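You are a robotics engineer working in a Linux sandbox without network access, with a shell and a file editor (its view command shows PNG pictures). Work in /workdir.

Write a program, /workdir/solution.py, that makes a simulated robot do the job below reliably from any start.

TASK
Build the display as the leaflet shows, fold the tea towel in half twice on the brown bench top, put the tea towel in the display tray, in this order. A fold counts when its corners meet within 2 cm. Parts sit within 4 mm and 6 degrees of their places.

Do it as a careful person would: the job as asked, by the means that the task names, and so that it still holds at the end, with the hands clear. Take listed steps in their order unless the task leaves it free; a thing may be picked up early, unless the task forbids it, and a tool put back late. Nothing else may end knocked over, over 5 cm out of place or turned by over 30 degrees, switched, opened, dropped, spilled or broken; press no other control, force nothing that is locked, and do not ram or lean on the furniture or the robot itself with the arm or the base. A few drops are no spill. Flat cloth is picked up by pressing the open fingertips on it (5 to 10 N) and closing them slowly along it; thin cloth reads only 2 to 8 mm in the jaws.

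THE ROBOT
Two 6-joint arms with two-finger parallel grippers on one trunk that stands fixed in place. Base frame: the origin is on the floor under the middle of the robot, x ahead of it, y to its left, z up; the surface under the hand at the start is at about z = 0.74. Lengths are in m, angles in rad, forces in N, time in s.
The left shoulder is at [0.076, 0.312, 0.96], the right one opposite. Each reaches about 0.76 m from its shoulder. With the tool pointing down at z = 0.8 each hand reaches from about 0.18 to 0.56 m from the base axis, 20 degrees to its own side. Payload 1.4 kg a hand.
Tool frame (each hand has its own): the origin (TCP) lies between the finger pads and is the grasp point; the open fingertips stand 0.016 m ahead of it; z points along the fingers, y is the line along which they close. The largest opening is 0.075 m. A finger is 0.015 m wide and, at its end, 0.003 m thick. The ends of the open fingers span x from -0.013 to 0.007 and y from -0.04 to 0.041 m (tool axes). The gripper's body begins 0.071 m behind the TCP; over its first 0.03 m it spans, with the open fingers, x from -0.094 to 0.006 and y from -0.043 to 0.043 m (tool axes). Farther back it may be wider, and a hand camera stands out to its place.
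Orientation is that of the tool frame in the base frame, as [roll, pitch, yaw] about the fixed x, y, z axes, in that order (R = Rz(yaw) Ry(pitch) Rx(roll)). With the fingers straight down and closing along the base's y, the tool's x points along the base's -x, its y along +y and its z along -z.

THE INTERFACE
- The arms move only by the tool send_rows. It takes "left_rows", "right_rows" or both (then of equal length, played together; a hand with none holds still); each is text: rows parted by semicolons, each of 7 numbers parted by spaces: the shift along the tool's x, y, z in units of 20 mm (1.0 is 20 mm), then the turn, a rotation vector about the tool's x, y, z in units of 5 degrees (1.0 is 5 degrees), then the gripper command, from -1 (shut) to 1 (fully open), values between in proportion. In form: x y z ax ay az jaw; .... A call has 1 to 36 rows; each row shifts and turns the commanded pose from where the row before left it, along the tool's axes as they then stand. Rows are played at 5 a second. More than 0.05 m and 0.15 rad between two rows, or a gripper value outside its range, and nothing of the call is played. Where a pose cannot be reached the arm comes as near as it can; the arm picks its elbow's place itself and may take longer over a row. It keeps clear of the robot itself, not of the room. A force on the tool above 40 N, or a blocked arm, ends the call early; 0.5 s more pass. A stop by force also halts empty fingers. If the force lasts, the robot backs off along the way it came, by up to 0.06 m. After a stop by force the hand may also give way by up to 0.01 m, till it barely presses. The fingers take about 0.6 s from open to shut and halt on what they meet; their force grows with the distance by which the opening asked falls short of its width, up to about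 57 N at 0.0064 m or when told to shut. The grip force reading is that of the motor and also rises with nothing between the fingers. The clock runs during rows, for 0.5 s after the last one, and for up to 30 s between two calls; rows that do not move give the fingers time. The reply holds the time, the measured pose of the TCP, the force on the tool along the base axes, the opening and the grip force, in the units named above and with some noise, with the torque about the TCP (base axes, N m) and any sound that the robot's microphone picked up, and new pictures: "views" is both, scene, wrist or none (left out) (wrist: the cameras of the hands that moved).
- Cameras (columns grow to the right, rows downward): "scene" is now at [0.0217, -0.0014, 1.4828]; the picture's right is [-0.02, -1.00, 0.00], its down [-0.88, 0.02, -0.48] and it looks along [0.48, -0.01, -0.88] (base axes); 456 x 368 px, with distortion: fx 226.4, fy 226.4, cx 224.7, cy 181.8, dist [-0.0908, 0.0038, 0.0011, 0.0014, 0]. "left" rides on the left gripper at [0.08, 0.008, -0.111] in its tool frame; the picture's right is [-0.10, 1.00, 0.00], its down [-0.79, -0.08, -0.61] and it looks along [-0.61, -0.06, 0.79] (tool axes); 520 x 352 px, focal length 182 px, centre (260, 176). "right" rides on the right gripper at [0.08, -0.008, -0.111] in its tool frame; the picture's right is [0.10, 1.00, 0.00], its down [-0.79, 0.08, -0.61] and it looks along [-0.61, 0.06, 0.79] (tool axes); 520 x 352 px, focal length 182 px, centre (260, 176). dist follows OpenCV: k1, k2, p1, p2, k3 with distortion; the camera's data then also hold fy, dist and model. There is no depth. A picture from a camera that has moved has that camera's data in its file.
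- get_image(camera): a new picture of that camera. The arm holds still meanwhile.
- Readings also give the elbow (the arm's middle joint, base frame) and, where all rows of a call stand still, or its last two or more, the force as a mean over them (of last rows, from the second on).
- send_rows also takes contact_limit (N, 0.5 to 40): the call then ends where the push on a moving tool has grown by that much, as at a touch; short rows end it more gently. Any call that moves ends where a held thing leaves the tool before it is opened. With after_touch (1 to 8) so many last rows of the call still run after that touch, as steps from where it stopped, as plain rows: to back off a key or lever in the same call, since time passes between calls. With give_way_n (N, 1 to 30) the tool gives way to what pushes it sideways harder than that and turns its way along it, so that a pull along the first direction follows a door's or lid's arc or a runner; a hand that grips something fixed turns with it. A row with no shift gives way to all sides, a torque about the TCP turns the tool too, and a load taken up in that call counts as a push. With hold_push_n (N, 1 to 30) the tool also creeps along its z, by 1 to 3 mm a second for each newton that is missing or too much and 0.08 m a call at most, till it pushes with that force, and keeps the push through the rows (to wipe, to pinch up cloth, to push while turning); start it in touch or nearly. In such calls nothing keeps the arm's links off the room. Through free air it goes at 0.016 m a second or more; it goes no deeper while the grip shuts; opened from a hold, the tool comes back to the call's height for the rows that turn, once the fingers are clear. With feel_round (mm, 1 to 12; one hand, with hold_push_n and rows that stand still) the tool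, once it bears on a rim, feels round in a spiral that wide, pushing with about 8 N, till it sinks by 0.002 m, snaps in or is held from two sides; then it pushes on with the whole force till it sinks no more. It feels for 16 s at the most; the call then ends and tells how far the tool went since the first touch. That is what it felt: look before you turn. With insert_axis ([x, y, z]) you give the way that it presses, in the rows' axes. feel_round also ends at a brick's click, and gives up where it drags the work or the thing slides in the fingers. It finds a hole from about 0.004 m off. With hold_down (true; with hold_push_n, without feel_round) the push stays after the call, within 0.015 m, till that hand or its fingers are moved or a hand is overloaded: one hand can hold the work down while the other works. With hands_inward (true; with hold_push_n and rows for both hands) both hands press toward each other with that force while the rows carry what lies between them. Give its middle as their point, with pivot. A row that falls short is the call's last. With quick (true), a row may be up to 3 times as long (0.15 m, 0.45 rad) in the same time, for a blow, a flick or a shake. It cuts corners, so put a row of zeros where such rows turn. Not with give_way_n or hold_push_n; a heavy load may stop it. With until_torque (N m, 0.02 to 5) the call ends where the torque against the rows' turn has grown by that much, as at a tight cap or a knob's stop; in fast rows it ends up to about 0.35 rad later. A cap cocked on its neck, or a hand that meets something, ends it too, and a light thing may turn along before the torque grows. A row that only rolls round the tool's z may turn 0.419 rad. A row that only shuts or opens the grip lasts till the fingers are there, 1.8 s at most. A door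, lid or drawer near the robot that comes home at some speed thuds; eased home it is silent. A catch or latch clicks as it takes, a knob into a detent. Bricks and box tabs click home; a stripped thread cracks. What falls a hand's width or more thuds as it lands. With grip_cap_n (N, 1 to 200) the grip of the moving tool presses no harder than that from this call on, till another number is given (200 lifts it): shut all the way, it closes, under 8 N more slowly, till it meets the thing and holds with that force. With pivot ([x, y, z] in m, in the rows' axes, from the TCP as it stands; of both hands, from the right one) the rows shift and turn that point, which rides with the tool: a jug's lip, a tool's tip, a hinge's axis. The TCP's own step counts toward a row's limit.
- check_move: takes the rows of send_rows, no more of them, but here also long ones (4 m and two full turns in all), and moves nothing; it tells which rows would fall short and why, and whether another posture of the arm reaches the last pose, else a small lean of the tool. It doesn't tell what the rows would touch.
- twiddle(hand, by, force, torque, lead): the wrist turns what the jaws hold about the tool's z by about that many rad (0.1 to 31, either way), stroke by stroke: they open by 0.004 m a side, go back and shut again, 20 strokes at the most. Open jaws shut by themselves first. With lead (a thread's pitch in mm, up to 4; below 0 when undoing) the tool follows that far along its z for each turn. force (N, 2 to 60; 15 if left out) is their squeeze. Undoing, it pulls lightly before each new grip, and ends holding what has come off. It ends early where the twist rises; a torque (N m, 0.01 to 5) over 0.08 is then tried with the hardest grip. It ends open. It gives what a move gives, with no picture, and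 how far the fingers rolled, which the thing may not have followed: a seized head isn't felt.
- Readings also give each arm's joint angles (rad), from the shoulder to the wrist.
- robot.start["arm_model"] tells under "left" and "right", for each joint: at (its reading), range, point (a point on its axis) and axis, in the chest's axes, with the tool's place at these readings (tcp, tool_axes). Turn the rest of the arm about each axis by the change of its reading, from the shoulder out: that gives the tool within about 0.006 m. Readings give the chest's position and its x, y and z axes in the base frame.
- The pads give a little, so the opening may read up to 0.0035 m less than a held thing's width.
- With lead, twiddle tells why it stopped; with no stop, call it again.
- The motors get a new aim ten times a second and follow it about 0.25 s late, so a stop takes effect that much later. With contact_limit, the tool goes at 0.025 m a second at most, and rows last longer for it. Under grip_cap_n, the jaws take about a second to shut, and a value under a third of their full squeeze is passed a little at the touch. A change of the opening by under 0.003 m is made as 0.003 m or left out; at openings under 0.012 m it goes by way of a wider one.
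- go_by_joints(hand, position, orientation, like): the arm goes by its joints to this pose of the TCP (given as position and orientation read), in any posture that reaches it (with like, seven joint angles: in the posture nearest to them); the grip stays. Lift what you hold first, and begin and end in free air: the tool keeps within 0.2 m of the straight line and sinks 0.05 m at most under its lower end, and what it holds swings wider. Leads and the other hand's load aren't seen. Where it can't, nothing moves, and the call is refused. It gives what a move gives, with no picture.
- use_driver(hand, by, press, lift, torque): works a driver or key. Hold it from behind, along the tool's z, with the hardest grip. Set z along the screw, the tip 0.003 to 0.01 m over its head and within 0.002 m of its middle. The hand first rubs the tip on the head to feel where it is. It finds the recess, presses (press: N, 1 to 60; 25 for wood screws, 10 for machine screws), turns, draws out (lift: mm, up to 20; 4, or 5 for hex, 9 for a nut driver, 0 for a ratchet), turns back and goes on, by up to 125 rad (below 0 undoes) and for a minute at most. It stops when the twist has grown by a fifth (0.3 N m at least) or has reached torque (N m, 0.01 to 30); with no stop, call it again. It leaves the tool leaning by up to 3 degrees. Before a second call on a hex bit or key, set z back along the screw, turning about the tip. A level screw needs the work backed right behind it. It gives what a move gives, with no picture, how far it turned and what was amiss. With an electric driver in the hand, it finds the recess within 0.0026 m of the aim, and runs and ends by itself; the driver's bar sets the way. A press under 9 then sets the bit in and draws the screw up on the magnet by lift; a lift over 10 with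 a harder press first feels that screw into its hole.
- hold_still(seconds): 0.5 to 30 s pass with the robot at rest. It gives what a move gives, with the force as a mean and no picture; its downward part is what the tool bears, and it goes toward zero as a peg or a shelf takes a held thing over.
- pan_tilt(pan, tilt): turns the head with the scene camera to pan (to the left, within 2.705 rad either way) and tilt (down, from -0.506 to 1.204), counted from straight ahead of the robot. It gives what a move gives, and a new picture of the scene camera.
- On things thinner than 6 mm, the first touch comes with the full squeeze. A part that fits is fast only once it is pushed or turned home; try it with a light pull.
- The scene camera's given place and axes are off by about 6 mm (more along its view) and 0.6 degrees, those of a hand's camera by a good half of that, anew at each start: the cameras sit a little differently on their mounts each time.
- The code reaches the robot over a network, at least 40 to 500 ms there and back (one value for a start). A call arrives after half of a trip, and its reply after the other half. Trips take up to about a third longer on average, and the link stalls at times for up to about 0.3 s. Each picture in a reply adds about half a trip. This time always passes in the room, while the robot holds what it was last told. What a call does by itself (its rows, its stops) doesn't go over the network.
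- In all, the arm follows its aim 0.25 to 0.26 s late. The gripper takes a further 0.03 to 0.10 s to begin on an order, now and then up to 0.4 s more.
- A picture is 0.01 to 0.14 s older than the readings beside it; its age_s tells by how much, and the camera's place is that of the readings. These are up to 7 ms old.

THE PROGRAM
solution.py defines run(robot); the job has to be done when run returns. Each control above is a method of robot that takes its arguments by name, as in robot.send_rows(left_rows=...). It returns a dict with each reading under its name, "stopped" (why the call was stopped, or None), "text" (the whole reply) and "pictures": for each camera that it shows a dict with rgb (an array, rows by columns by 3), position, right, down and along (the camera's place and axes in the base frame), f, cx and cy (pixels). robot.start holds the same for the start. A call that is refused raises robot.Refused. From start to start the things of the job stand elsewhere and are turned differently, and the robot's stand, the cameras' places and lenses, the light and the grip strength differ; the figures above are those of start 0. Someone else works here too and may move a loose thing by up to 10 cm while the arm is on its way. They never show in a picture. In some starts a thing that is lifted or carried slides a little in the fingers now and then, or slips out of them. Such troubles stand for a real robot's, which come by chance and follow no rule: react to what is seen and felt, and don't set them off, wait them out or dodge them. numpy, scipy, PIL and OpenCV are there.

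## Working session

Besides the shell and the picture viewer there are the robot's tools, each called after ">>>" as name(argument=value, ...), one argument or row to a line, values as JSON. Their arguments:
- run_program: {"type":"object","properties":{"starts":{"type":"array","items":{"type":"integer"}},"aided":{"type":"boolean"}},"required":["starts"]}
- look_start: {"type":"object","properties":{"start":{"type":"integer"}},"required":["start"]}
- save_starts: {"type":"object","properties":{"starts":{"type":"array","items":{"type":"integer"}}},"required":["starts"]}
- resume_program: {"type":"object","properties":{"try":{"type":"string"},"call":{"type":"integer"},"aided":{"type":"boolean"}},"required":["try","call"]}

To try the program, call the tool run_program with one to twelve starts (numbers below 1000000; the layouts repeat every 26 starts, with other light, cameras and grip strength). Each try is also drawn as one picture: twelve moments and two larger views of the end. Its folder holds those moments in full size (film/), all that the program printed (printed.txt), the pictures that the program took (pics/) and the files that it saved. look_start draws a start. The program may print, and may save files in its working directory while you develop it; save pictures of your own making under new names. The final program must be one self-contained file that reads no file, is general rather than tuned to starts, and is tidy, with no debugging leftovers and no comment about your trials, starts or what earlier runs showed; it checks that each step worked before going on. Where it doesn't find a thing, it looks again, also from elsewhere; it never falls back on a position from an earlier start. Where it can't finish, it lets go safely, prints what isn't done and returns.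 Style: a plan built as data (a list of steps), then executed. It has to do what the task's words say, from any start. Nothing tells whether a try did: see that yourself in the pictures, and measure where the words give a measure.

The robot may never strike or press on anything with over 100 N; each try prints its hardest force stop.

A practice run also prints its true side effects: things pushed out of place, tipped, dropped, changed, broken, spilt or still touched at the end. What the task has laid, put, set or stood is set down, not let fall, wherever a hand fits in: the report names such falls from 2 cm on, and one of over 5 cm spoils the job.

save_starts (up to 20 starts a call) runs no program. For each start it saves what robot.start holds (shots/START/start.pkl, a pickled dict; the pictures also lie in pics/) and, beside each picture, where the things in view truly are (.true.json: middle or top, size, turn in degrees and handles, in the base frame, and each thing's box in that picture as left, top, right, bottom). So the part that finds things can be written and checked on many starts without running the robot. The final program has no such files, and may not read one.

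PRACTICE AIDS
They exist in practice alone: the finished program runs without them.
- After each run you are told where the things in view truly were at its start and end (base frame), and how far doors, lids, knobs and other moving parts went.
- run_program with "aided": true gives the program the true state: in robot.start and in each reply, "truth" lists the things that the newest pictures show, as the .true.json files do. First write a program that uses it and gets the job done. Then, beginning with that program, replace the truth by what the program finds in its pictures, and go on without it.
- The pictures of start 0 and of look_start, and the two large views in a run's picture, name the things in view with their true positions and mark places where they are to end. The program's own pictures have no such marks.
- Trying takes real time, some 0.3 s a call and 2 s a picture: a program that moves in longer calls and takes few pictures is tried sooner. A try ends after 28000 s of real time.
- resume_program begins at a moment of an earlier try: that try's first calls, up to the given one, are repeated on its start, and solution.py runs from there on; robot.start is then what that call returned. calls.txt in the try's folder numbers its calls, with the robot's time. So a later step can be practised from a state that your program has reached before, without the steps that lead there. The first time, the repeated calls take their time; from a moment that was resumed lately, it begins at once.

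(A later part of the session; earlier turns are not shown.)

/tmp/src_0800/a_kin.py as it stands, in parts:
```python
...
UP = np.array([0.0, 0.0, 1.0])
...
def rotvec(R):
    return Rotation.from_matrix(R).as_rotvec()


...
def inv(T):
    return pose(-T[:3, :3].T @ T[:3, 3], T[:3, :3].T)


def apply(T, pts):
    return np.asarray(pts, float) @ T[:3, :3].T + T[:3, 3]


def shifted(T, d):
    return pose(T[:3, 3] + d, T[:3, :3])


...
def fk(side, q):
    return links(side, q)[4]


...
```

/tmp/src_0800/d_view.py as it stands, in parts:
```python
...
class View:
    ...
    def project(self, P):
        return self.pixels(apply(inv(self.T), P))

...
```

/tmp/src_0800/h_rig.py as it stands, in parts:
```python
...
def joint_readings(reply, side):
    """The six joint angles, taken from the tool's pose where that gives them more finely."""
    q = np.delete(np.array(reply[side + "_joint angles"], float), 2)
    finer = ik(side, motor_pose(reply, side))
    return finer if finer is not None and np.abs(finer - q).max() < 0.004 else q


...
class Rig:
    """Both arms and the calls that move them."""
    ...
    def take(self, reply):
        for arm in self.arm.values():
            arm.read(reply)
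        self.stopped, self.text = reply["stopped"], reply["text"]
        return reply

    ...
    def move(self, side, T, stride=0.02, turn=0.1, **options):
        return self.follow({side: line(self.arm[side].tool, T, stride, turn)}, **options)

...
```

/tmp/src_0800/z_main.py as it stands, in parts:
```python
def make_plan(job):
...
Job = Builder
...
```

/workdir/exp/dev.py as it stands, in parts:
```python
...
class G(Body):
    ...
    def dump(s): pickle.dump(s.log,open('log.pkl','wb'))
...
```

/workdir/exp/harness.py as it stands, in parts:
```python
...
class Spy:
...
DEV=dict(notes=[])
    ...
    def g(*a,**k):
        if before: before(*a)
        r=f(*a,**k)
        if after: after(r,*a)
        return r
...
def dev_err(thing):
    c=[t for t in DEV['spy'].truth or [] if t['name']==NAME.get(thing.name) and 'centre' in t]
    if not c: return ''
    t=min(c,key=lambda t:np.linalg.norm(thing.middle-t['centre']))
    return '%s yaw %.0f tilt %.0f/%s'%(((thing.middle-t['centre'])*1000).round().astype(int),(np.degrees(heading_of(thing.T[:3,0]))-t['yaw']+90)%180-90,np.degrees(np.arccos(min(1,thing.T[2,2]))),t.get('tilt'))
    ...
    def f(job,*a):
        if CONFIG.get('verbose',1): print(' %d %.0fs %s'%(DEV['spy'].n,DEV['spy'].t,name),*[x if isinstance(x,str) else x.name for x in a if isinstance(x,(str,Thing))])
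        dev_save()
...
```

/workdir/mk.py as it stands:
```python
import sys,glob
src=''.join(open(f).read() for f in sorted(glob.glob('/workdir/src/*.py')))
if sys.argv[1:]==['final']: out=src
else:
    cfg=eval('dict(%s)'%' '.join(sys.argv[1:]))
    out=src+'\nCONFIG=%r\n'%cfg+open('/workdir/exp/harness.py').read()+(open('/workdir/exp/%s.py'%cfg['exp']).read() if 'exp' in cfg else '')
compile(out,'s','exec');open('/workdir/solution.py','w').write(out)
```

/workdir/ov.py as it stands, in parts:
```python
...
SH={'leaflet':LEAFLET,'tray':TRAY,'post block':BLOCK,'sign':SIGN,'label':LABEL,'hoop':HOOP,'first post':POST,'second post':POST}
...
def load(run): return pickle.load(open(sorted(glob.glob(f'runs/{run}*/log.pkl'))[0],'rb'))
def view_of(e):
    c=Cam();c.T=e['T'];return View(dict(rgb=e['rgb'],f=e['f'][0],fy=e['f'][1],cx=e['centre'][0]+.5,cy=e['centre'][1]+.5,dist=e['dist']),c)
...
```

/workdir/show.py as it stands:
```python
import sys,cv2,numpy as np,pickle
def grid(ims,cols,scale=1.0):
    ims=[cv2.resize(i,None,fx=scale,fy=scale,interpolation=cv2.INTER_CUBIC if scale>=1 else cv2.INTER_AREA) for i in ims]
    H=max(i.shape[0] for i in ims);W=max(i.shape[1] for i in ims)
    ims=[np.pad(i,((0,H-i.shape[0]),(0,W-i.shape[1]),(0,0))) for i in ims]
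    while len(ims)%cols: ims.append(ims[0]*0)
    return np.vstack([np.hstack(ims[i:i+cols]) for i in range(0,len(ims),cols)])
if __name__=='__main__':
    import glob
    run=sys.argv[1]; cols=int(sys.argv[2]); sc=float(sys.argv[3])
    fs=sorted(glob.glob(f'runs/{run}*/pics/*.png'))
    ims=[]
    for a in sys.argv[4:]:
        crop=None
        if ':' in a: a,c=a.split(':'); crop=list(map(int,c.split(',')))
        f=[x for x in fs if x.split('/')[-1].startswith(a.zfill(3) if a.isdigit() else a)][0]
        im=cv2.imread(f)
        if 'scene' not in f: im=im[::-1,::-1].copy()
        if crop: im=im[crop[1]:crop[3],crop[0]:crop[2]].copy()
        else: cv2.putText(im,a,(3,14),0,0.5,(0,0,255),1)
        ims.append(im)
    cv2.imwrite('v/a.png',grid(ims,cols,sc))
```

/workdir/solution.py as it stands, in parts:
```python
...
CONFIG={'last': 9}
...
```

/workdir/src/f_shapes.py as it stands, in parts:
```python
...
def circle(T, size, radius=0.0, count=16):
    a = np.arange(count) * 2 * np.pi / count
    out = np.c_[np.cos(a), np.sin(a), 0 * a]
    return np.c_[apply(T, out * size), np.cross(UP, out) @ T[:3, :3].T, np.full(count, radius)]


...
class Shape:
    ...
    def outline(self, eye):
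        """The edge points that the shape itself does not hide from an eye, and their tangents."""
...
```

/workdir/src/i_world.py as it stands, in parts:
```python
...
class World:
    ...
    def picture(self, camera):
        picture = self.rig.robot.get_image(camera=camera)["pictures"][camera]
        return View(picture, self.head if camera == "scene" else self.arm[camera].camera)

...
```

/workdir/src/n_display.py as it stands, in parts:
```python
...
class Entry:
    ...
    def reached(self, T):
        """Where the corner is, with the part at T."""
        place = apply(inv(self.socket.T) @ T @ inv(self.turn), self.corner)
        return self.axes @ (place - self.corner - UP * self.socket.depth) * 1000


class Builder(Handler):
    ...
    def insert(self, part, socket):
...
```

>>> run_program(
  starts=[0,3,9,12],
  aided=true,
)

```text
start 0: the program ran to its end; ended at 864 s after 420 calls; force stops 0; side effects: none; picture: runs/026_start0/film.png
truly, at the start (base frame, m): display tray middle [0.516, -0.34, 0.754], turned -53.0 degrees; sign post middle [0.56, 0.523, 0.799], turned 166.0 degrees; sign post middle [0.549, 0.48, 0.799], turned 166.0 degrees; dark green sign middle [0.363, 0.565, 0.765], turned 139.0 degrees; cream label block middle [0.317, 0.4, 0.763], turned -12.0 degrees; little woven hoop middle [0.534, 0.417, 0.788], turned -104.0 degrees; tea towel middle [0.445, 0.11, 0.741], its own corners [[0.279, -0.123, 0.741], [0.596, -0.127, 0.745], [0.604, 0.335, 0.741], [0.287, 0.338, 0.741]], 100% lying open; brown bench top top [0.63, 0.1, 0.74], turned -90.0 degrees; display tray top [0.506, -0.348, 0.745], turned -53.0 degrees; post block middle [0.546, 0.465, 0.751], turned -104.0 degrees
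truly, at the end (base frame, m): display tray middle [0.365, -0.331, 0.754], turned -1.0 degrees; sign post middle [0.428, -0.182, 0.801], turned 100.0 degrees; sign post middle [0.308, -0.18, 0.801], turned 99.0 degrees; dark green sign middle [0.368, -0.181, 0.861], turned 179.0 degrees; cream label block middle [0.368, -0.181, 0.777], turned -2.0 degrees; little woven hoop middle [0.367, -0.182, 0.912], turned -5.0 degrees; tea towel middle [0.445, 0.11, 0.741], its own corners [[0.279, -0.123, 0.741], [0.596, -0.127, 0.745], [0.604, 0.335, 0.741], [0.287, 0.338, 0.741]], 100% lying open; brown bench top top [0.63, 0.1, 0.74], turned -90.0 degrees
 27 59s drag_tray
 43 84s pick left label
 53 100s set_down left label
 64 121s pick right label
 78 150s insert label
   95 True -5,-4,-2.9 -2,-1,-3.8 0,-2,-3.9 1,-1,-3.8 -1,-0,-4.5 -1,2,-12.0 -2,2,-14.8
 104 193s pick left first post
 113 215s hand_over first post
 131 252s insert first post
   150 True -0,-5,-2.0 -0,-0,-3.2 -0,-0,-5.4 -1,2,-10.6 -1,2,-20.1 -1,2,-21.6
 159 301s pick left second post
 172 328s hand_over second post
 187 364s insert second post
   205 True -1,-5,-1.5 -2,-1,-3.5 -2,-1,-5.0 -2,2,-13.7 -2,2,-21.2
 214 423s pick left sign
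 226 448s set_down left sign
 237 474s pick right sign
 253 506s insert sign
   270 True -1,4,-3.7 -3,-5,-4.5 1,-7,-6.3 -2,-8,-4.5 -4,-6,-13.7 -6,-5,-20.0
 274 547s insert sign
   291 False -8,-2,-17.3 3,2,1.5 4,-2,1.6 7,-2,1.7 0,-4,1.6 3,-2,-7.8 7,0,-15.9 8,2,-15.2
 292 590s insert sign
   311 True 8,2,-15.2 -2,2,-1.4 -3,-8,-3.5 0,-9,-4.7 -3,-9,-3.6 -3,-7,-10.9 -2,-6,-18.0 -4,-5,-18.7
 315 639s insert sign
   332 True -4,-8,-17.8 2,3,-2.3 -0,-7,-4.1 6,-8,-5.1 -1,-9,-5.6 -3,-7,-13.7 -3,-6,-19.8
 336 686s insert sign
   355 True -1,-7,-17.4 0,3,-4.6 -0,-5,-6.8 4,-6,-6.9 -2,-6,-6.5 -5,-5,-16.3 -5,-4,-18.5 -6,-4,-19.3
 364 733s pick left hoop
 375 763s hand_over hoop
 393 810s insert hoop
   412 True 2,-5,-2.1 3,0,-2.1 4,1,-4.1 2,2,-11.6 7,-1,-16.2 10,-5,-16.1
calls 420 sim 861s real 1201s

start 3: the program ran to its end; ended at 759 s after 395 calls; force stops 0; side effects: td hoop is still touched; picture: runs/026_start3/film.png
truly, at the start (base frame, m): display tray middle [0.502, -0.433, 0.754], turned 29.0 degrees; sign post middle [0.595, 0.437, 0.799], turned -177.0 degrees; sign post middle [0.598, 0.393, 0.799], turned -177.0 degrees; dark green sign middle [0.327, 0.401, 0.765], turned -114.0 degrees; cream label block middle [0.436, 0.314, 0.763], turned -56.0 degrees; little woven hoop middle [0.602, 0.328, 0.788], turned -87.0 degrees; tea towel middle [0.375, 0.009, 0.741], its own corners [[0.199, -0.216, 0.741], [0.515, -0.234, 0.745], [0.544, 0.226, 0.741], [0.227, 0.244, 0.741]], 100% lying open; brown bench top top [0.58, 0.0, 0.74], turned -90.0 degrees; display tray top [0.508, -0.443, 0.745], turned 29.0 degrees; post block middle [0.599, 0.378, 0.751], turned -87.0 degrees; display leaflet middle [0.688, 0.004, 0.873], turned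 -96.0 degrees
truly, at the end (base frame, m): display tray middle [0.365, -0.463, 0.754], turned -1.0 degrees; sign post middle [0.426, -0.311, 0.801], turned 80.0 degrees; sign post middle [0.306, -0.31, 0.801], turned -102.0 degrees; dark green sign middle [0.366, -0.308, 0.861], turned 179.0 degrees; cream label block middle [0.367, -0.313, 0.777], turned -1.0 degrees; little woven hoop middle [0.339, -0.005, 0.879], turned -124.0 degrees; tea towel middle [0.375, 0.009, 0.741], its own corners [[0.199, -0.216, 0.741], [0.515, -0.234, 0.745], [0.544, 0.226, 0.741], [0.227, 0.244, 0.741]], 100% lying open; brown bench top top [0.58, 0.0, 0.74], turned -90.0 degrees; display leaflet middle [0.688, 0.004, 0.873], turned -96.0 degrees
 27 59s drag_tray
 43 83s pick left label
 54 101s set_down left label
 64 116s pick right label
 76 141s insert label
   93 False -4,-5,1.4 -0,-1,1.5 0,-2,1.6 -1,-3,2.8 -3,-3,2.7 -3,-4,4.2 -4,-4,3.1
 94 178s insert label
   112 True -4,-4,3.1 -4,-5,0.5 1,1,0.1 2,1,0.2 4,-0,-1.3 2,-0,-0.1 1,1,-7.0 2,0,-11.9 2,0,-11.9
 121 224s pick left first post
 135 250s hand_over first post
 152 284s insert first post
   170 True 0,-5,-1.6 2,-1,-1.9 3,-1,-4.4 1,1,-14.0 1,1,-20.5 1,1,-20.8
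 179 322s pick left second post
 191 346s hand_over second post
 206 373s insert second post
   223 True 1,-5,-6.4 1,4,-10.6 2,8,-16.5 4,8,-25.8
 227 413s insert second post
   246 False -0,5,-26.6 -0,-3,-4.2 -0,5,-5.8 -2,5,-5.6 -4,9,-10.1 -4,9,-11.6 -5,9,-11.6
 247 456s insert second post
   265 True -5,9,-11.6 -0,-4,-2.8 -1,0,-5.5 -1,0,-6.5 -1,3,-15.5 -1,2,-22.3
 269 504s insert second post
   286 True -8,-0,-22.2 -2,-4,-2.4 -4,1,-4.1 -5,1,-6.3 -5,3,-12.5 -5,3,-20.7 -5,3,-23.2
 295 555s pick left sign
 310 579s set_down left sign
 321 602s pick right sign
 337 632s insert sign
   355 True 0,5,-3.5 1,-3,-4.6 7,-4,-6.1 4,-5,-4.5 3,-4,-10.9 3,-3,-19.5
 364 674s pick left hoop
 379 708s hand_over hoop
395 Trouble('the right hand missed the hoop') < grip:1406 < hand_over:1508 < g:1849 < fit:1702 < carry_out:1807 < run:1891
calls 395 sim 759s real 877s

start 9: the program ran to its end; ended at 1330 s after 599 calls; force stops 0; side effects: none; picture: runs/026_start9/film.png
truly, at the start (base frame, m): display tray middle [0.337, -0.321, 0.754], turned -95.0 degrees; sign post middle [0.419, 0.512, 0.799], turned -150.0 degrees; sign post middle [0.441, 0.473, 0.799], turned -150.0 degrees; dark green sign middle [0.247, 0.535, 0.765], turned 173.0 degrees; cream label block middle [0.482, 0.305, 0.763], turned 180.0 degrees; little woven hoop middle [0.473, 0.416, 0.788], turned -60.0 degrees; tea towel middle [0.345, 0.06, 0.741], its own corners [[0.179, -0.173, 0.741], [0.496, -0.177, 0.745], [0.504, 0.285, 0.741], [0.187, 0.288, 0.741]], 100% lying open; brown bench top top [0.53, 0.05, 0.74], turned -90.0 degrees; display tray top [0.325, -0.32, 0.745], turned -95.0 degrees; post block middle [0.448, 0.46, 0.751], turned -60.0 degrees
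truly, at the end (base frame, m): display tray middle [0.369, -0.377, 0.754], turned -8.0 degrees; sign post middle [0.448, -0.234, 0.801], turned 94.0 degrees; sign post middle [0.329, -0.218, 0.801], turned 94.0 degrees; dark green sign middle [0.388, -0.222, 0.861], turned 172.0 degrees; cream label block middle [0.388, -0.228, 0.777], turned 172.0 degrees; little woven hoop middle [0.389, -0.219, 0.912], turned 172.0 degrees; tea towel middle [0.345, 0.06, 0.741], its own corners [[0.179, -0.173, 0.741], [0.496, -0.177, 0.745], [0.504, 0.285, 0.741], [0.187, 0.288, 0.741]], 100% lying open; brown bench top top [0.53, 0.05, 0.74], turned -90.0 degrees; display tray top [0.367, -0.389, 0.745], turned -8.0 degrees; display leaflet middle [0.789, 0.053, 0.873], turned -89.0 degrees
 25 58s drag_tray
 42 87s pick left label
 57 111s set_down left label
 66 125s pick right label
 81 157s insert label
   98 False -3,-4,-0.0 1,1,-0.6 1,0,-1.0 -3,0,1.4 -5,0,4.0 -8,-1,2.7 -9,-3,2.9
 99 197s insert label
   117 False -9,-3,2.9 -4,-5,0.2 2,1,0.2 4,1,1.2 5,0,-0.8 5,1,-0.1 5,0,1.8 5,0,1.5
 118 241s insert label
   137 True 5,0,1.5 -4,-5,-1.6 -0,-1,-2.6 0,-1,-2.6 2,-1,-1.9 -0,2,-3.8 -0,3,-11.3 -1,3,-13.6
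 146 293s pick left first post
 160 321s hand_over first post
 177 359s insert first post
   195 False -2,-3,-1.6 -2,-0,0.0 -2,1,-1.1 -5,-0,-0.8 -5,-2,-1.3
 196 403s insert first post
   211 True -5,-2,-1.3 1,-8,-1.6 1,-2,-3.2 1,-1,-5.4 0,1,-13.0 0,1,-21.2
 220 451s pick left second post
 235 480s hand_over second post
 250 517s insert second post
   268 True -1,-4,-2.8 -1,-1,-5.4 -1,-1,-6.2 -2,1,-14.5 -2,1,-22.0
 277 571s pick left sign
 292 601s set_down left sign
 301 625s pick right sign
 317 658s insert sign
   336 True 0,4,-3.9 -4,-4,-5.0 -4,-5,-5.3 -7,-6,-3.8 -7,-4,-13.1 -6,-2,-18.2 -6,-2,-18.4
 340 705s insert sign
   356 True -4,-3,-17.4 1,3,-3.8 1,-5,-4.3 5,-7,-5.6 -1,-7,-6.4 -2,-5,-14.8 -2,-4,-19.9
 365 751s pick left hoop
 381 793s hand_over hoop
 394 824s insert hoop
   411 False 1,-9,-2.8 3,-5,-3.3 5,-4,-7.2 10,-8,-8.0
 412 868s insert hoop
   428 False 10,-8,-8.0 1,-6,-3.7 3,2,-4.0 7,4,-4.4 11,-2,-5.3
 429 910s insert hoop
   446 False 11,-2,-5.3 4,-1,-1.4 7,2,-1.6 8,1,-1.9 17,5,2.4
 447 958s insert hoop
   463 False 17,5,2.4 2,-4,-4.2 5,4,-2.3 8,8,-5.8 11,4,-8.7
 464 1000s insert hoop
   480 False 11,4,-8.7 5,-5,-3.5 6,-2,-2.9 7,-5,-3.8 13,-12,-1.3
 481 1043s insert hoop
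   497 False 13,-12,-1.3 2,-6,-3.5 3,0,-4.9 7,1,-5.6 11,-3,-5.8
 498 1083s insert hoop
   515 False 11,-3,-5.8 3,-2,-1.6 6,6,-1.0 8,6,-1.2 13,9,0.9
 516 1134s insert hoop
   532 False 13,9,0.9 1,-7,-5.2 2,-0,-5.6 6,-0,-6.1 10,-5,-5.2
 533 1174s insert hoop
   552 True 10,-5,-5.2 3,-4,-1.5 4,0,-4.7 6,2,-7.6 6,1,-16.6 9,2,-18.2
 556 1233s insert hoop
   572 False -7,-1,-17.2 3,-7,-3.1 6,1,-2.8 9,0,-4.2 17,-6,-1.4
 573 1273s insert hoop
   591 True 17,-6,-1.4 3,-5,-2.3 3,3,-5.0 6,4,-5.8 7,4,-11.1 12,3,-17.8
calls 599 sim 1328s real 1768s

start 12: the program ran to its end; ended at 974 s after 446 calls; force stops 0; side effects: td hoop is still touched; picture: runs/026_start12/film.png
truly, at the start (base frame, m): display tray middle [0.426, -0.482, 0.754], turned 85.0 degrees; sign post middle [0.509, 0.353, 0.799], turned 156.0 degrees; sign post middle [0.49, 0.312, 0.799], turned 156.0 degrees; dark green sign middle [0.321, 0.248, 0.765], turned -9.0 degrees; cream label block middle [0.272, 0.389, 0.763], turned 69.0 degrees; little woven hoop middle [0.464, 0.252, 0.788], turned -114.0 degrees; tea towel middle [0.395, -0.04, 0.741], its own corners [[0.229, -0.273, 0.741], [0.546, -0.277, 0.745], [0.554, 0.185, 0.741], [0.237, 0.188, 0.741]], 100% lying open; brown bench top top [0.58, -0.05, 0.74], turned -90.0 degrees; display tray top [0.438, -0.483, 0.745], turned 85.0 degrees; post block middle [0.484, 0.298, 0.751], turned -114.0 degrees
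truly, at the end (base frame, m): display tray middle [0.368, -0.464, 0.754], turned 4.0 degrees; sign post middle [0.418, -0.311, 0.801], turned 82.0 degrees; dark green sign middle [0.358, -0.315, 0.861], turned 3.0 degrees; cream label block middle [0.358, -0.315, 0.777], turned 4.0 degrees; little woven hoop middle [0.338, 0.001, 0.915], turned 75.0 degrees; tea towel middle [0.395, -0.04, 0.741], its own corners [[0.229, -0.273, 0.741], [0.546, -0.277, 0.745], [0.554, 0.185, 0.741], [0.237, 0.188, 0.741]], 100% lying open; brown bench top top [0.58, -0.05, 0.74], turned -90.0 degrees; display tray top [0.369, -0.476, 0.745], turned 4.0 degrees; post block middle [0.485, 0.296, 0.751], turned -114.0 degrees
 25 59s drag_tray
 42 88s pick left label
 56 113s set_down left label
 66 131s pick right label
 81 161s insert label
   100 True -6,-4,-2.9 -1,1,-3.8 -1,0,-4.0 0,0,-3.7 -1,1,-4.9 -2,2,-10.4 -2,1,-14.0
 109 210s pick left first post
 124 242s hand_over first post
 143 280s insert first post
   159 False -1,-6,-1.0 -2,-3,-1.6 -3,-3,-2.5 -4,-3,1.4 -6,-6,1.0
 160 317s insert first post
   174 False -6,-6,1.0 -0,-2,-1.3 -0,7,0.5 0,14,0.5 -4,15,1.5
 175 355s insert first post
   191 False -4,15,1.5 -0,-4,-0.4 -1,-0,0.2 -1,0,-0.8 -2,0,0.7 -2,-2,0.2
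 192 406s insert first post
   206 False -2,-2,0.2 -2,-6,-0.4 -2,-3,-0.4 -2,-2,-0.8 -3,-3,0.9 -3,-3,0.6
 207 443s insert first post
   224 True -3,-3,0.6 -2,-3,-3.0 -2,-2,-4.3 -3,-2,-5.9 -2,-1,-15.5 -2,-2,-21.7
 233 502s pick left second post
 248 534s hand_over second post
 266 574s insert second post
   283 False -1,-3,-2.5 -2,1,-1.4 -2,2,-1.7 -4,3,-0.1 -4,2,-1.0
 284 616s insert second post
   303 True -4,2,-1.0 -0,-5,-6.3 -1,-1,-7.9 -2,-2,-9.8 -2,1,-20.3 -2,1,-26.3
 312 668s pick left sign
 324 694s set_down left sign
 334 710s pick right sign
 350 745s insert sign
   366 True -0,1,-3.2 -2,-7,-5.3 5,-9,-6.0 1,-9,-5.6 -2,-7,-14.8 -2,-5,-20.0
 370 789s insert sign
   386 True -2,5,-20.0 2,2,-3.1 3,-6,-5.7 6,-7,-5.7 -1,-8,-6.9 2,-7,-15.4 2,-6,-21.1
 390 836s insert sign
   406 True 1,-6,-18.9 -0,2,-3.7 1,-6,-5.1 6,-6,-6.3 3,-7,-5.4 2,-5,-12.7 0,-4,-19.9
 415 883s pick left hoop
 429 920s hand_over hoop
446 Trouble('the right hand missed the hoop') < grip:1406 < hand_over:1508 < g:1849 < fit:1702 < carry_out:1807 < run:1891
calls 446 sim 973s real 1181s
```

```bash
cd /workdir && python3 ov.py 026_start12 143-224 | sed 's/ yaw [-0-9]* tilt/ t/g; s/True/T/g; s/False/F/g' | cut -c1-260; python3 ov.py 026_start12 4 1.0 147-152 164-168
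```

```text
143 r first post T q0.84 s1.36 n35 u9 [-1 -2  3] t 24/28
146 r first post T q0.83 s1.47 n35 u2 [1 1 3] t 20/20
147 r tray T q0.75 s1.04 n64 u3 [ 2 -3  0] t 0/0; label T q0.85 s1.55 n39 u3 [ 2 -3  0] t 1/0
149 l tray T q0.75 s1.04 n220|q0.74 s1.03 n220 u2 [ 2 -3  0] t 0/0; label T q0.79 s1.31 n57 u1 [ 1 -3  0] t 1/0; first post T q0.90 s1.39 n61 u9 [ 1 -1  2] t 20/20
151 l tray T q0.85 s0.93 n92 u7 [ 2 -4  0] t 0/0; label T q0.98 s1.34 n57 u4 [ 1 -4  0] t 0/0; first post T q0.80 s1.34 n49 u16 [ 2 -3  1] t 19/20
152 r tray T q0.84 s1.06 n64 u2 [ 2 -3  0] t 0/0; label T q0.77 s1.44 n39 u0 [ 1 -4  0] t 0/0; first post T q0.88 s1.32 n33 u5 [ 1 -3  1] t 19/20
163 r first post T q0.89 s1.52 n35 u4 [ 3 -1  4] t 19/19
164 r tray T q0.69 s0.95 n74|q0.72 s0.95 n74 u2 [ 0 -3  0] t 0/0; label T q0.92 s1.45 n40 u1 [ 1 -4  0] t 0/0
166 l tray T q0.65 s1.13 n247|q0.66 s1.13 n247 u3 [ 1 -4  0] t 0/0; label T q0.74 s1.43 n57|q0.70 s1.45 n57 u2 [ 0 -4  0] t 0/0; first post T q0.90 s0.90 n58 u6 [ 0 -2  2] t 19/19
168 l tray T q0.82 s1.34 n214 u6 [ 2 -4  0] t 0/0; label T q0.98 s1.39 n57 u1 [ 1 -4  0] t 0/0; first post T q0.97 s0.91 n61 u9 [ 1 -4  0] t 19/19
169 r tray T q0.84 s1.02 n67 u1 [ 2 -4  0] t 0/0; label T q0.93 s1.45 n42 u1 [ 1 -4  0] t 0/0; first post T q0.88 s1.35 n32 u7 [ 1 -4  0] t 19/19
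180 r first post T q0.89 s1.38 n36 u3 [-2 -7  2] t 21/21
181 r tray T q0.82 s1.22 n165 u2 [-2 -4  0] t 0/0; label T q0.97 s1.42 n40 u3 [-1 -4  0] t 0/0
183 l tray T q0.63 s1.11 n197|q0.63 s1.09 n215 u3 [ 0 -3  0] t 0/0; first post T q0.91 s1.49 n34 u11 [-1 -5  1] t 20/21
184 r tray T q0.81 s1.22 n164 u6 [ 0 -4  0] t 0/0; label T q0.98 s1.43 n41 u1 [ 0 -4  0] t 0/0; first post T q0.89 s1.34 n35 u1 [-1 -5  1] t 21/21
195 r first post T q0.92 s1.35 n36 u1 [-2 -7  3] t 20/21
196 r tray T q0.83 s1.14 n147 u1 [-1 -4  0] t 0/0; label T q0.98 s1.53 n42 u3 [ 0 -4  0] t 0/0
198 l tray T q0.68 s1.17 n201|q0.68 s1.15 n201 u2 [ 0 -3  0] t 0/0; first post T q0.94 s1.44 n34 u8 [ 0 -6  0] t 20/21
199 r tray T q0.80 s1.17 n148 u1 [ 0 -4  0] t 0/0; label T q0.95 s1.53 n42 u1 [ 0 -4  0] t 0/0; first post T q0.86 s1.29 n35 u1 [-1 -6  1] t 20/21
211 r first post T q0.92 s1.46 n36 u1 [1 1 3] t 20/20
212 r tray T q0.83 s1.06 n66 u2 [-1 -3  0] t 0/0; label T q0.75 s1.48 n44 u0 [ 0 -4  0] t 0/0
214 l tray T q0.70 s1.20 n230|q0.73 s1.19 n231 u5 [ 0 -4  0] t 0/0; label T q0.86 s1.37 n57 u3 [ 0 -3  0] t 0/0; first post T q0.93 s1.46 n59 u4 [-1 -8 -1] t 20/20
216 l tray T q0.85 s0.98 n101 u4 [ 1 -4  0] t 0/0; label T q0.99 s1.33 n57 u2 [ 0 -4  0] t 0/0; first post T q0.86 s1.34 n51 u20 [ 1 -5  0] t 19/20
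217 r tray T q0.79 s0.98 n81 u2 [ 1 -4  0] t 0/0; label T q0.81 s1.44 n42 u1 [ 0 -5  0] t 0/0; first post T q0.76 s1.31 n33 u5 [ 1 -4  0] t 20/20
```

View /workdir/v/a.png

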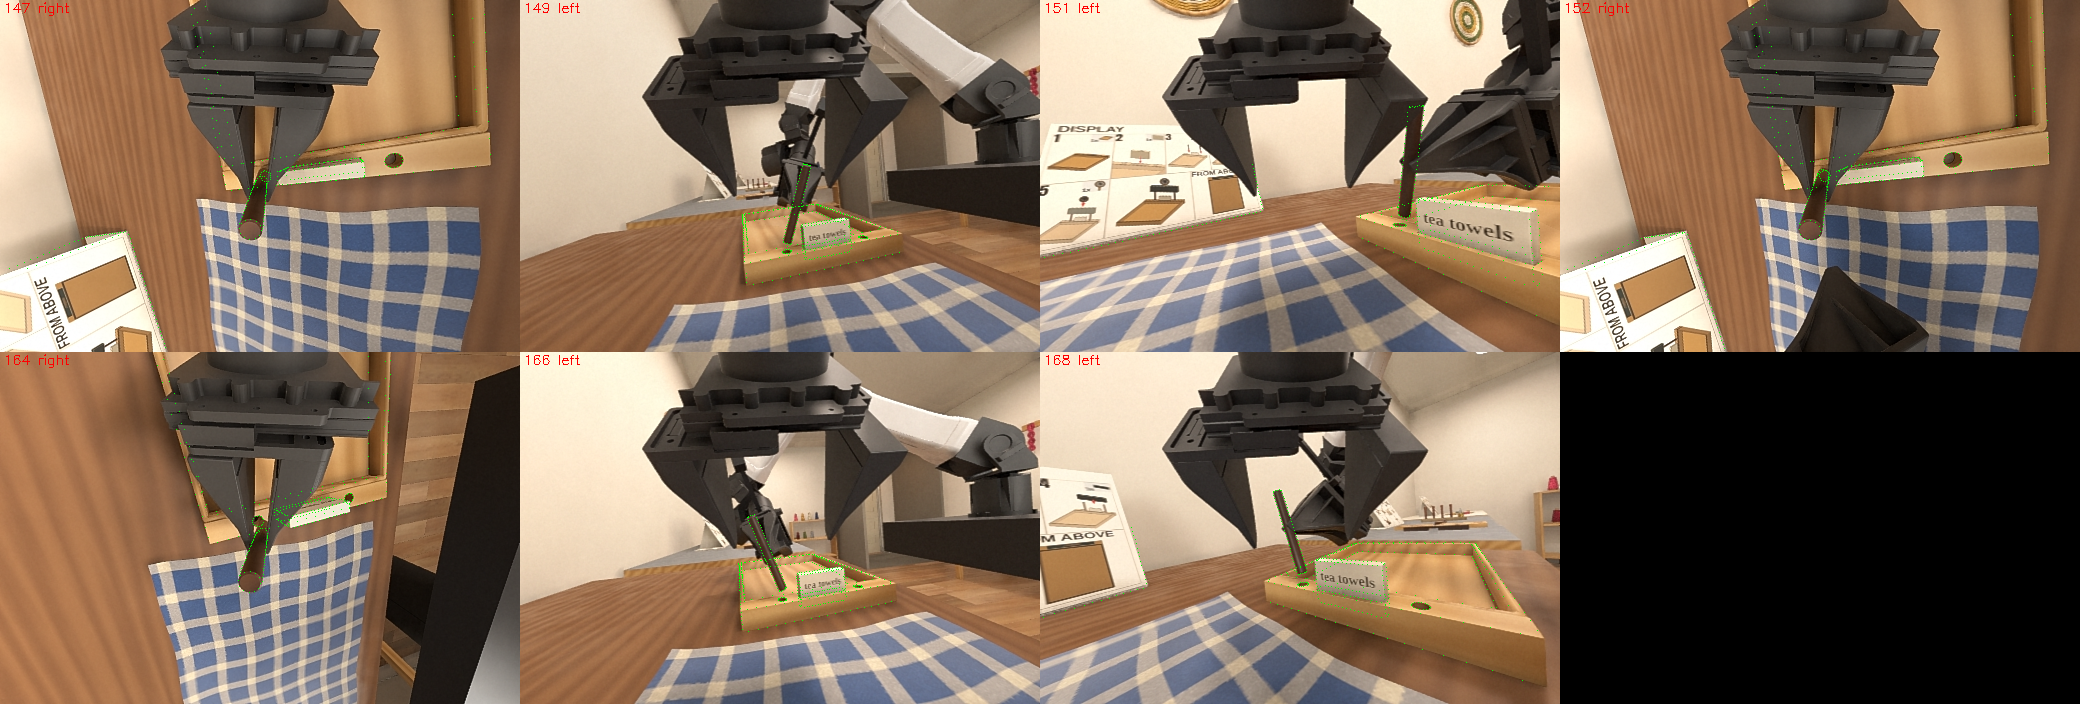

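```bash
cd /workdir && cat > exp/ins5.py <<'E'
def experiment(job):
    _,_,part,socket=make_plan(job)[DEV['step']];arm=job.arm['right'];w=job.world
    DEV['on']=False;f=Rig.track
    def track(rig,paths,*a,**k):
        r=f(rig,paths,*a,**k)
        if DEV['on']:
            w.picture('left');e=DEV['on']
            print('   at',e.reached(part.T).round(1),'F',arm.force.round(0),'lead',np.degrees(arm.aim-arm.q).round(1),dev_err(part),'|',dev_err(socket.host))
        return r
    Rig.track=track;g=Job.slide_in
    def slide(j,p,e):
        DEV['on']=e;print(e.axes[:2].ravel(),dev_err(part),'|',dev_err(socket.host));r=g(j,p,e);DEV['on']=False;return False
    Job.slide_in=slide
    for k in CONFIG['ks']:
        socket.misses=k;job.insert(part,socket)
E
python3 mk.py "resume=('026_start12',143),exp='ins5',ks=[0,1],verbose=0"
```

```text
(no output)
```

>>> resume_program(
  try="026_start12",
  call=143,
  aided=true,
)

```text
start 12: the program ran to its end; ended at 368 s after 48 calls; force stops 0; side effects: td post0 is still touched; picture: runs/027_start12/film.png
truly, at the start (base frame, m): display tray middle [0.426, -0.482, 0.754], turned 85.0 degrees; sign post middle [0.509, 0.353, 0.799], turned 156.0 degrees; sign post middle [0.49, 0.312, 0.799], turned 156.0 degrees; dark green sign middle [0.321, 0.248, 0.765], turned -9.0 degrees; cream label block middle [0.272, 0.389, 0.763], turned 69.0 degrees; little woven hoop middle [0.464, 0.252, 0.788], turned -114.0 degrees; tea towel middle [0.395, -0.04, 0.741], its own corners [[0.229, -0.273, 0.741], [0.546, -0.277, 0.745], [0.554, 0.185, 0.741], [0.237, 0.188, 0.741]], 100% lying open; brown bench top top [0.58, -0.05, 0.74], turned -90.0 degrees; display tray top [0.438, -0.483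, 0.745], turned 85.0 degrees; post block middle [0.484, 0.298, 0.751], turned -114.0 degrees
truly, at the end (base frame, m): display tray middle [0.367, -0.465, 0.754], turned 5.0 degrees; sign post middle [0.416, -0.311, 0.835], turned 81.0 degrees; sign post middle [0.491, 0.311, 0.799], turned 156.0 degrees; dark green sign middle [0.321, 0.248, 0.765], turned -9.0 degrees; cream label block middle [0.355, -0.316, 0.777], turned 5.0 degrees; little woven hoop middle [0.464, 0.252, 0.788], turned -114.0 degrees; tea towel middle [0.395, -0.04, 0.741], its own corners [[0.229, -0.273, 0.741], [0.546, -0.277, 0.745], [0.554, 0.185, 0.741], [0.237, 0.188, 0.741]], 100% lying open; brown bench top top [0.58, -0.05, 0.74], turned -90.0 degrees; display tray top [0.368, -0.477, 0.745], turned 5.0 degrees
[-0.256 -0.967  0.    -0.967  0.256  0.   ] [ 1 -3  1] yaw -90 tilt 19/19 | [ 2 -3  0] yaw 1 tilt 0/0
   at [-1.6  0.3  4. ] F [-1.  2.  2.] lead [-0.1  1.5 -1.6  1.2 -1.4 -0.9] [ 1 -3  1] yaw 89 tilt 19/20 | [ 2 -3  0] yaw 1 tilt 0/0
   at [-0.8 -4.3  5.8] F [-2.  3.  1.] lead [ 0.   1.2 -1.4  1.1 -1.1 -0.6] [ 1 -3  2] yaw 90 tilt 20/20 | [ 2 -3  0] yaw 1 tilt 0/0
   at [-0.6 -3.6 -2.4] F [-1.  2.  4.] lead [ 0.   1.6  0.1 -1.6  1.   0.7] [ 1 -4  1] yaw 89 tilt 20/20 | [ 2 -3  0] yaw 1 tilt 0/0
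   at [-0.5 -0.7 -3.6] F [ 3. -2. -0.] lead [-0.3 -0.5  0.5 -0.   1.3 -0.4] [ 1 -4  2] yaw 89 tilt 21/22 | [ 2 -3  0] yaw 1 tilt 0/0
   at [-0.8 -0.6 -5. ] F [-1.  2.  3.] lead [-0.2  1.6  0.1 -0.   1.7 -0.3] [ 0 -3  0] yaw 89 tilt 22/22 | [ 2 -3  0] yaw 1 tilt 0/0
   at [ -0.2   0.4 -11.6] F [-3.  1.  1.] lead [ 0.6  1.1 -0.8  0.8  1.   0.8] [ 0 -4  2] yaw 89 tilt 0/1 | [ 2 -3  0] yaw 1 tilt 0/0
   at [  0.2   0.  -20.7] F [-4.  3.  3.] lead [ 0.6  1.5 -1.  -1.3  0.8  0.4] [ 0 -4  1] yaw 89 tilt 0/1 | [ 2 -3  0] yaw 1 tilt 0/0
   at [ -0.2   0.  -21.1] F [-4.  0.  6.] lead [ 0.4  2.1 -0.9 -2.1  0.9 -0.5] [ 0 -4  1] yaw 89 tilt 0/0 | [ 2 -3  0] yaw 1 tilt 0/0
[-0.258 -0.966  0.     0.966 -0.258  0.   ] [ 1 -3  1] yaw 89 tilt 19/19 | [ 2 -3  0] yaw 1 tilt 0/0
   at [-1.  -4.3  5.9] F [-4.  2.  0.] lead [ 0.1  1.3 -1.5  1.4 -1.  -0.6] [ 2 -2  1] yaw 89 tilt 20/20 | [ 2 -3  0] yaw 1 tilt 0/0
   at [-0.3 -2.8 -2.5] F [-3.  2.  3.] lead [ 0.1  1.2 -0.5 -1.5  0.9 -0.2] [ 1 -3  0] yaw 89 tilt 20/20 | [ 2 -3  0] yaw 1 tilt 0/0
   at [ 0.2  0.9 -2.1] F [-6.  2.  2.] lead [ 0.9  1.3 -1.3 -0.6 -1.2  0.6] [ 2 -4  1] yaw 89 tilt 22/22 | [ 2 -4  0] yaw 1 tilt 0/0
   at [ 0.   0.8 -2.4] F [-6.  2.  2.] lead [ 0.7  1.6 -1.5 -0.6 -1.1  0.4] [ 2 -4  1] yaw 89 tilt 22/22 | [ 2 -4  0] yaw 1 tilt 0/0
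   at [ -1.    1.1 -14.3] F [ 2. -2. -1.] lead [-0.2 -1.6  0.4 -0.8 -1.4 -0.7] [ 1 -4  2] yaw 88 tilt 1/1 | [ 2 -4  0] yaw 1 tilt 0/0
   at [ -2.3   0.8 -21.5] F [-0. -1.  4.] lead [-0.   1.5  0.4 -1.9 -0.7 -0.6] [ 0 -2  1] yaw 89 tilt 1/1 | [ 2 -4  0] yaw 1 tilt 0/0
calls 191 sim 368s real 102s
```

```bash
cd /workdir && cat > exp/stiff.py <<'E'
def experiment(job):
    out=[];rng=np.random.default_rng(0);take=Rig.take
    def t(rig,r): DEV['r']=r;return take(rig,r)
    Rig.take=t;arm=job.arm['right']
    job.rig.move('right',shifted(arm.tool,UP*0.04));q0=arm.q
    for k in range(30):
        job.rig.track({'right':[q0+rng.normal(0,0.04,6)]*2})
        r=DEV['r'];out.append((arm.q,joint_readings(r,'right'),arm.aim,r['right_contact_force'],r['right_ft_torque']))
    pickle.dump(out,open('stiff.pkl','wb'))
E
python3 mk.py "resume=('026_start12',143),exp='stiff',verbose=0"; python3 -c "import mujoco" 
```

```text
(no output)
```

>>> resume_program(
  try="026_start12",
  call=143,
)

```text
start 12: the program ran to its end; ended at 330 s after 31 calls; force stops 0; side effects: td post0 is still touched; picture: runs/028_start12/film.png
truly, at the start (base frame, m): display tray middle [0.426, -0.482, 0.754], turned 85.0 degrees; sign post middle [0.509, 0.353, 0.799], turned 156.0 degrees; sign post middle [0.49, 0.312, 0.799], turned 156.0 degrees; dark green sign middle [0.321, 0.248, 0.765], turned -9.0 degrees; cream label block middle [0.272, 0.389, 0.763], turned 69.0 degrees; little woven hoop middle [0.464, 0.252, 0.788], turned -114.0 degrees; tea towel middle [0.395, -0.04, 0.741], its own corners [[0.229, -0.273, 0.741], [0.546, -0.277, 0.745], [0.554, 0.185, 0.741], [0.237, 0.188, 0.741]], 100% lying open; brown bench top top [0.58, -0.05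, 0.74], turned -90.0 degrees; display tray top [0.438, -0.483, 0.745], turned 85.0 degrees; post block middle [0.484, 0.298, 0.751], turned -114.0 degrees
truly, at the end (base frame, m): display tray middle [0.367, -0.467, 0.754], turned 4.0 degrees; sign post middle [0.378, 0.028, 0.935], turned 123.0 degrees; sign post middle [0.491, 0.311, 0.799], turned 156.0 degrees; dark green sign middle [0.321, 0.248, 0.765], turned -9.0 degrees; cream label block middle [0.355, -0.317, 0.777], turned 4.0 degrees; little woven hoop middle [0.464, 0.252, 0.788], turned -114.0 degrees; tea towel middle [0.395, -0.04, 0.741], its own corners [[0.229, -0.273, 0.741], [0.546, -0.277, 0.745], [0.554, 0.185, 0.741], [0.237, 0.188, 0.741]], 100% lying open; post block middle [0.485, 0.298, 0.751], turned -114.0 degrees; display leaflet middle [0.812, 0.022, 0.873], turned -80.0 degrees
calls 174 sim 330s real 62s
```

```bash
cd /workdir && cat > t27.py <<'E'
from lib import *
D=pickle.load(open(sorted(glob.glob('runs/*/stiff.pkl'))[-1],'rb'))
def jac(q):
    T=fk('right',q);J=np.zeros((6,6))
    for k in range(6):
        P=fk('right',q+np.eye(6)[k]*1e-6);J[:3,k]=(P-T)[:3,3]/1e-6;J[3:,k]=rotvec(P[:3,:3]@T[:3,:3].T)/1e-6
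    return J
tau=np.array([jac(m).T@np.r_[F,M] for q,m,a,F,M in D]);lead=np.array([a-m for q,m,a,F,M in D])
for k in range(6):
    c=np.polyfit(lead[:,k],tau[:,k],1);print(k,c,np.std(tau[:,k]-np.polyval(c,lead[:,k])),np.degrees(lead[:,k]).round(1)[:14])
E
python3 t27.py
```

```text
0 [ 6.278 -0.015] 0.6342150571517498 [ 0.3 -0.1 -0.3 -0.   0.2 -0.  -0.1  0.1  0.3  0.2  0.3  0.1 -0.2 -0.1]
1 [0.212 0.139] 0.5879728269052591 [-1.4  1.7 -1.3  0.9 -1.1 -1.3 -0.8  1.4  1.2 -1.1 -1.5  1.1 -0.7  1.4]
2 [-46.621  -0.061] 0.6869788727932392 [ 0.6 -2.1 -1.1  0.7 -1.4  0.3 -0.3 -1.4  0.4  0.8  1.4 -1.3  0.1 -2. ]
3 [-16.728  -0.058] 0.7684914136428517 [ 0.5  0.1  0.9  0.6 -0.4  1.1  1.4 -0.7 -0.9  0.4 -1.3 -0.8  1.   1.2]
4 [-3.057  0.029] 0.1470385181963824 [-1.2 -0.9  0.6 -0.7  0.8  0.9 -1.2  0.8 -1.1 -1.1  0.8 -1.  -1.1  0.7]
5 [-0.796  0.005] 0.17418365518260231 [ 0.1 -1.  -0.8  0.3 -1.1 -0.5  0.1  0.4 -0.8 -0.5  0.7  0.6  0.3 -0.6]
```

```bash
cd /workdir && cat > zoom.py <<'E'
"""zoom.py RUN thing radius cols a-b... : crops round a thing"""
from ov import *
ims=[];name=sys.argv[2].replace('_',' ');R=float(sys.argv[3])
for spec in sys.argv[1].split(','):
  run,rng=spec.split(':');lo,hi=map(int,rng.split('-'))
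  for e in load(run):
    if lo<=e['n']<=hi and name in e['things']:
        v=view_of(e);T=e['things'][name];m=apply(T,SH[name].middle);c=v.project(m)
        s=130/(R*v.f[0]/np.linalg.norm(m-v.T[:3,3]));M=np.array([[s,0,130-c[0]*s],[0,s,130-c[1]*s]])
        im=cv2.warpAffine(e['rgb'][:,:,::-1],M,(260,260),flags=cv2.INTER_CUBIC)
        P,_=SH[name].outline(apply(inv(T),v.T[:3,3]));uv=v.project(apply(T,P))@M[:,:2].T+M[:,2]
        for p in np.rint(uv).astype(int): cv2.circle(im,tuple(map(int,p)),1,(0,255,0),-1)
        im=(im[::-1,::-1] if e['cam']!='scene' else im).copy();cv2.putText(im,'%d %s'%(e['n'],e['cam']),(3,12),0,0.45,(0,0,255),1);ims.append(im)
cv2.imwrite('v/a.png',grid(ims,int(sys.argv[4]),1))
E
python3 zoom.py 026_start3:366-396,026_start12:417-446 hoop 0.065 6; (python3 ov.py 026_start3 366-396; python3 ov.py 026_start12 417-446) | sed 's/True/T/g; s/False/F/g; s/post block[^;]*;//' | cut -c1-150; tail -12 runs/026_start3/calls.txt | cut -c1-150
```

```text
368 l  hoop T q0.55 s1.04 n53|q0.55 s1.04 n53 u6 [-1  5 -1] yaw -1 tilt 1/0
370 l  hoop T q0.56 s1.05 n52|q0.58 s1.04 n52 u1 [-1  5 -1] yaw -1 tilt 1/0
379 l hoop T q0.58 s1.29 n36|q0.67 s1.33 n27 u19 [ 0  4 -4] yaw 2 tilt 1/1
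382 l hoop T q0.36 s1.34 n22|q0.94 s1.23 n16 u6 [1 9 1] yaw 6 tilt 4/5
384 r hoop T q0.68 s1.28 n54|q0.67 s0.68 n55 u16 [ 5 18 11] yaw 7 tilt 18/5
386 r hoop T q0.68 s1.34 n64|q0.64 s1.33 n55 u17 [ 4 18 15] yaw 8 tilt 17/5
388 r hoop T q0.55 s1.33 n62|q0.65 s1.34 n63 u4 [ 4 18 15] yaw 9 tilt 18/5
418 l  hoop T q0.79 s1.22 n59 u5 [-2  0 -1] yaw 0 tilt 1/0
420 l  hoop T q0.64 s1.15 n53|q0.62 s1.15 n53 u1 [-2  0 -1] yaw -0 tilt 1/0
429 l hoop T q0.78 s1.41 n23 u2 [-3 -1  0] yaw -1 tilt 2/0
433 l hoop T q0.62 s1.44 n21|q0.67 s1.40 n21 u1 [-1 -1  1] yaw -1 tilt 32/32
435 r hoop T q0.66 s1.30 n61|q0.70 s0.77 n46 u24 [-3  3  7] yaw 0 tilt 31/31
437 r hoop T q0.75 s1.38 n61 u4 [-3  4  7] yaw 1 tilt 31/31
384 723.9 s get_image
385 726.4 s send_rows
386 726.5 s get_image
387 728.1 s send_rows
388 728.2 s get_image
389 729.5 s send_rows
390 730.5 s send_rows
391 732.5 s send_rows
392 733.4 s send_rows
393 750.3 s send_rows
394 756.9 s send_rows
395 758.6 s send_rows
```

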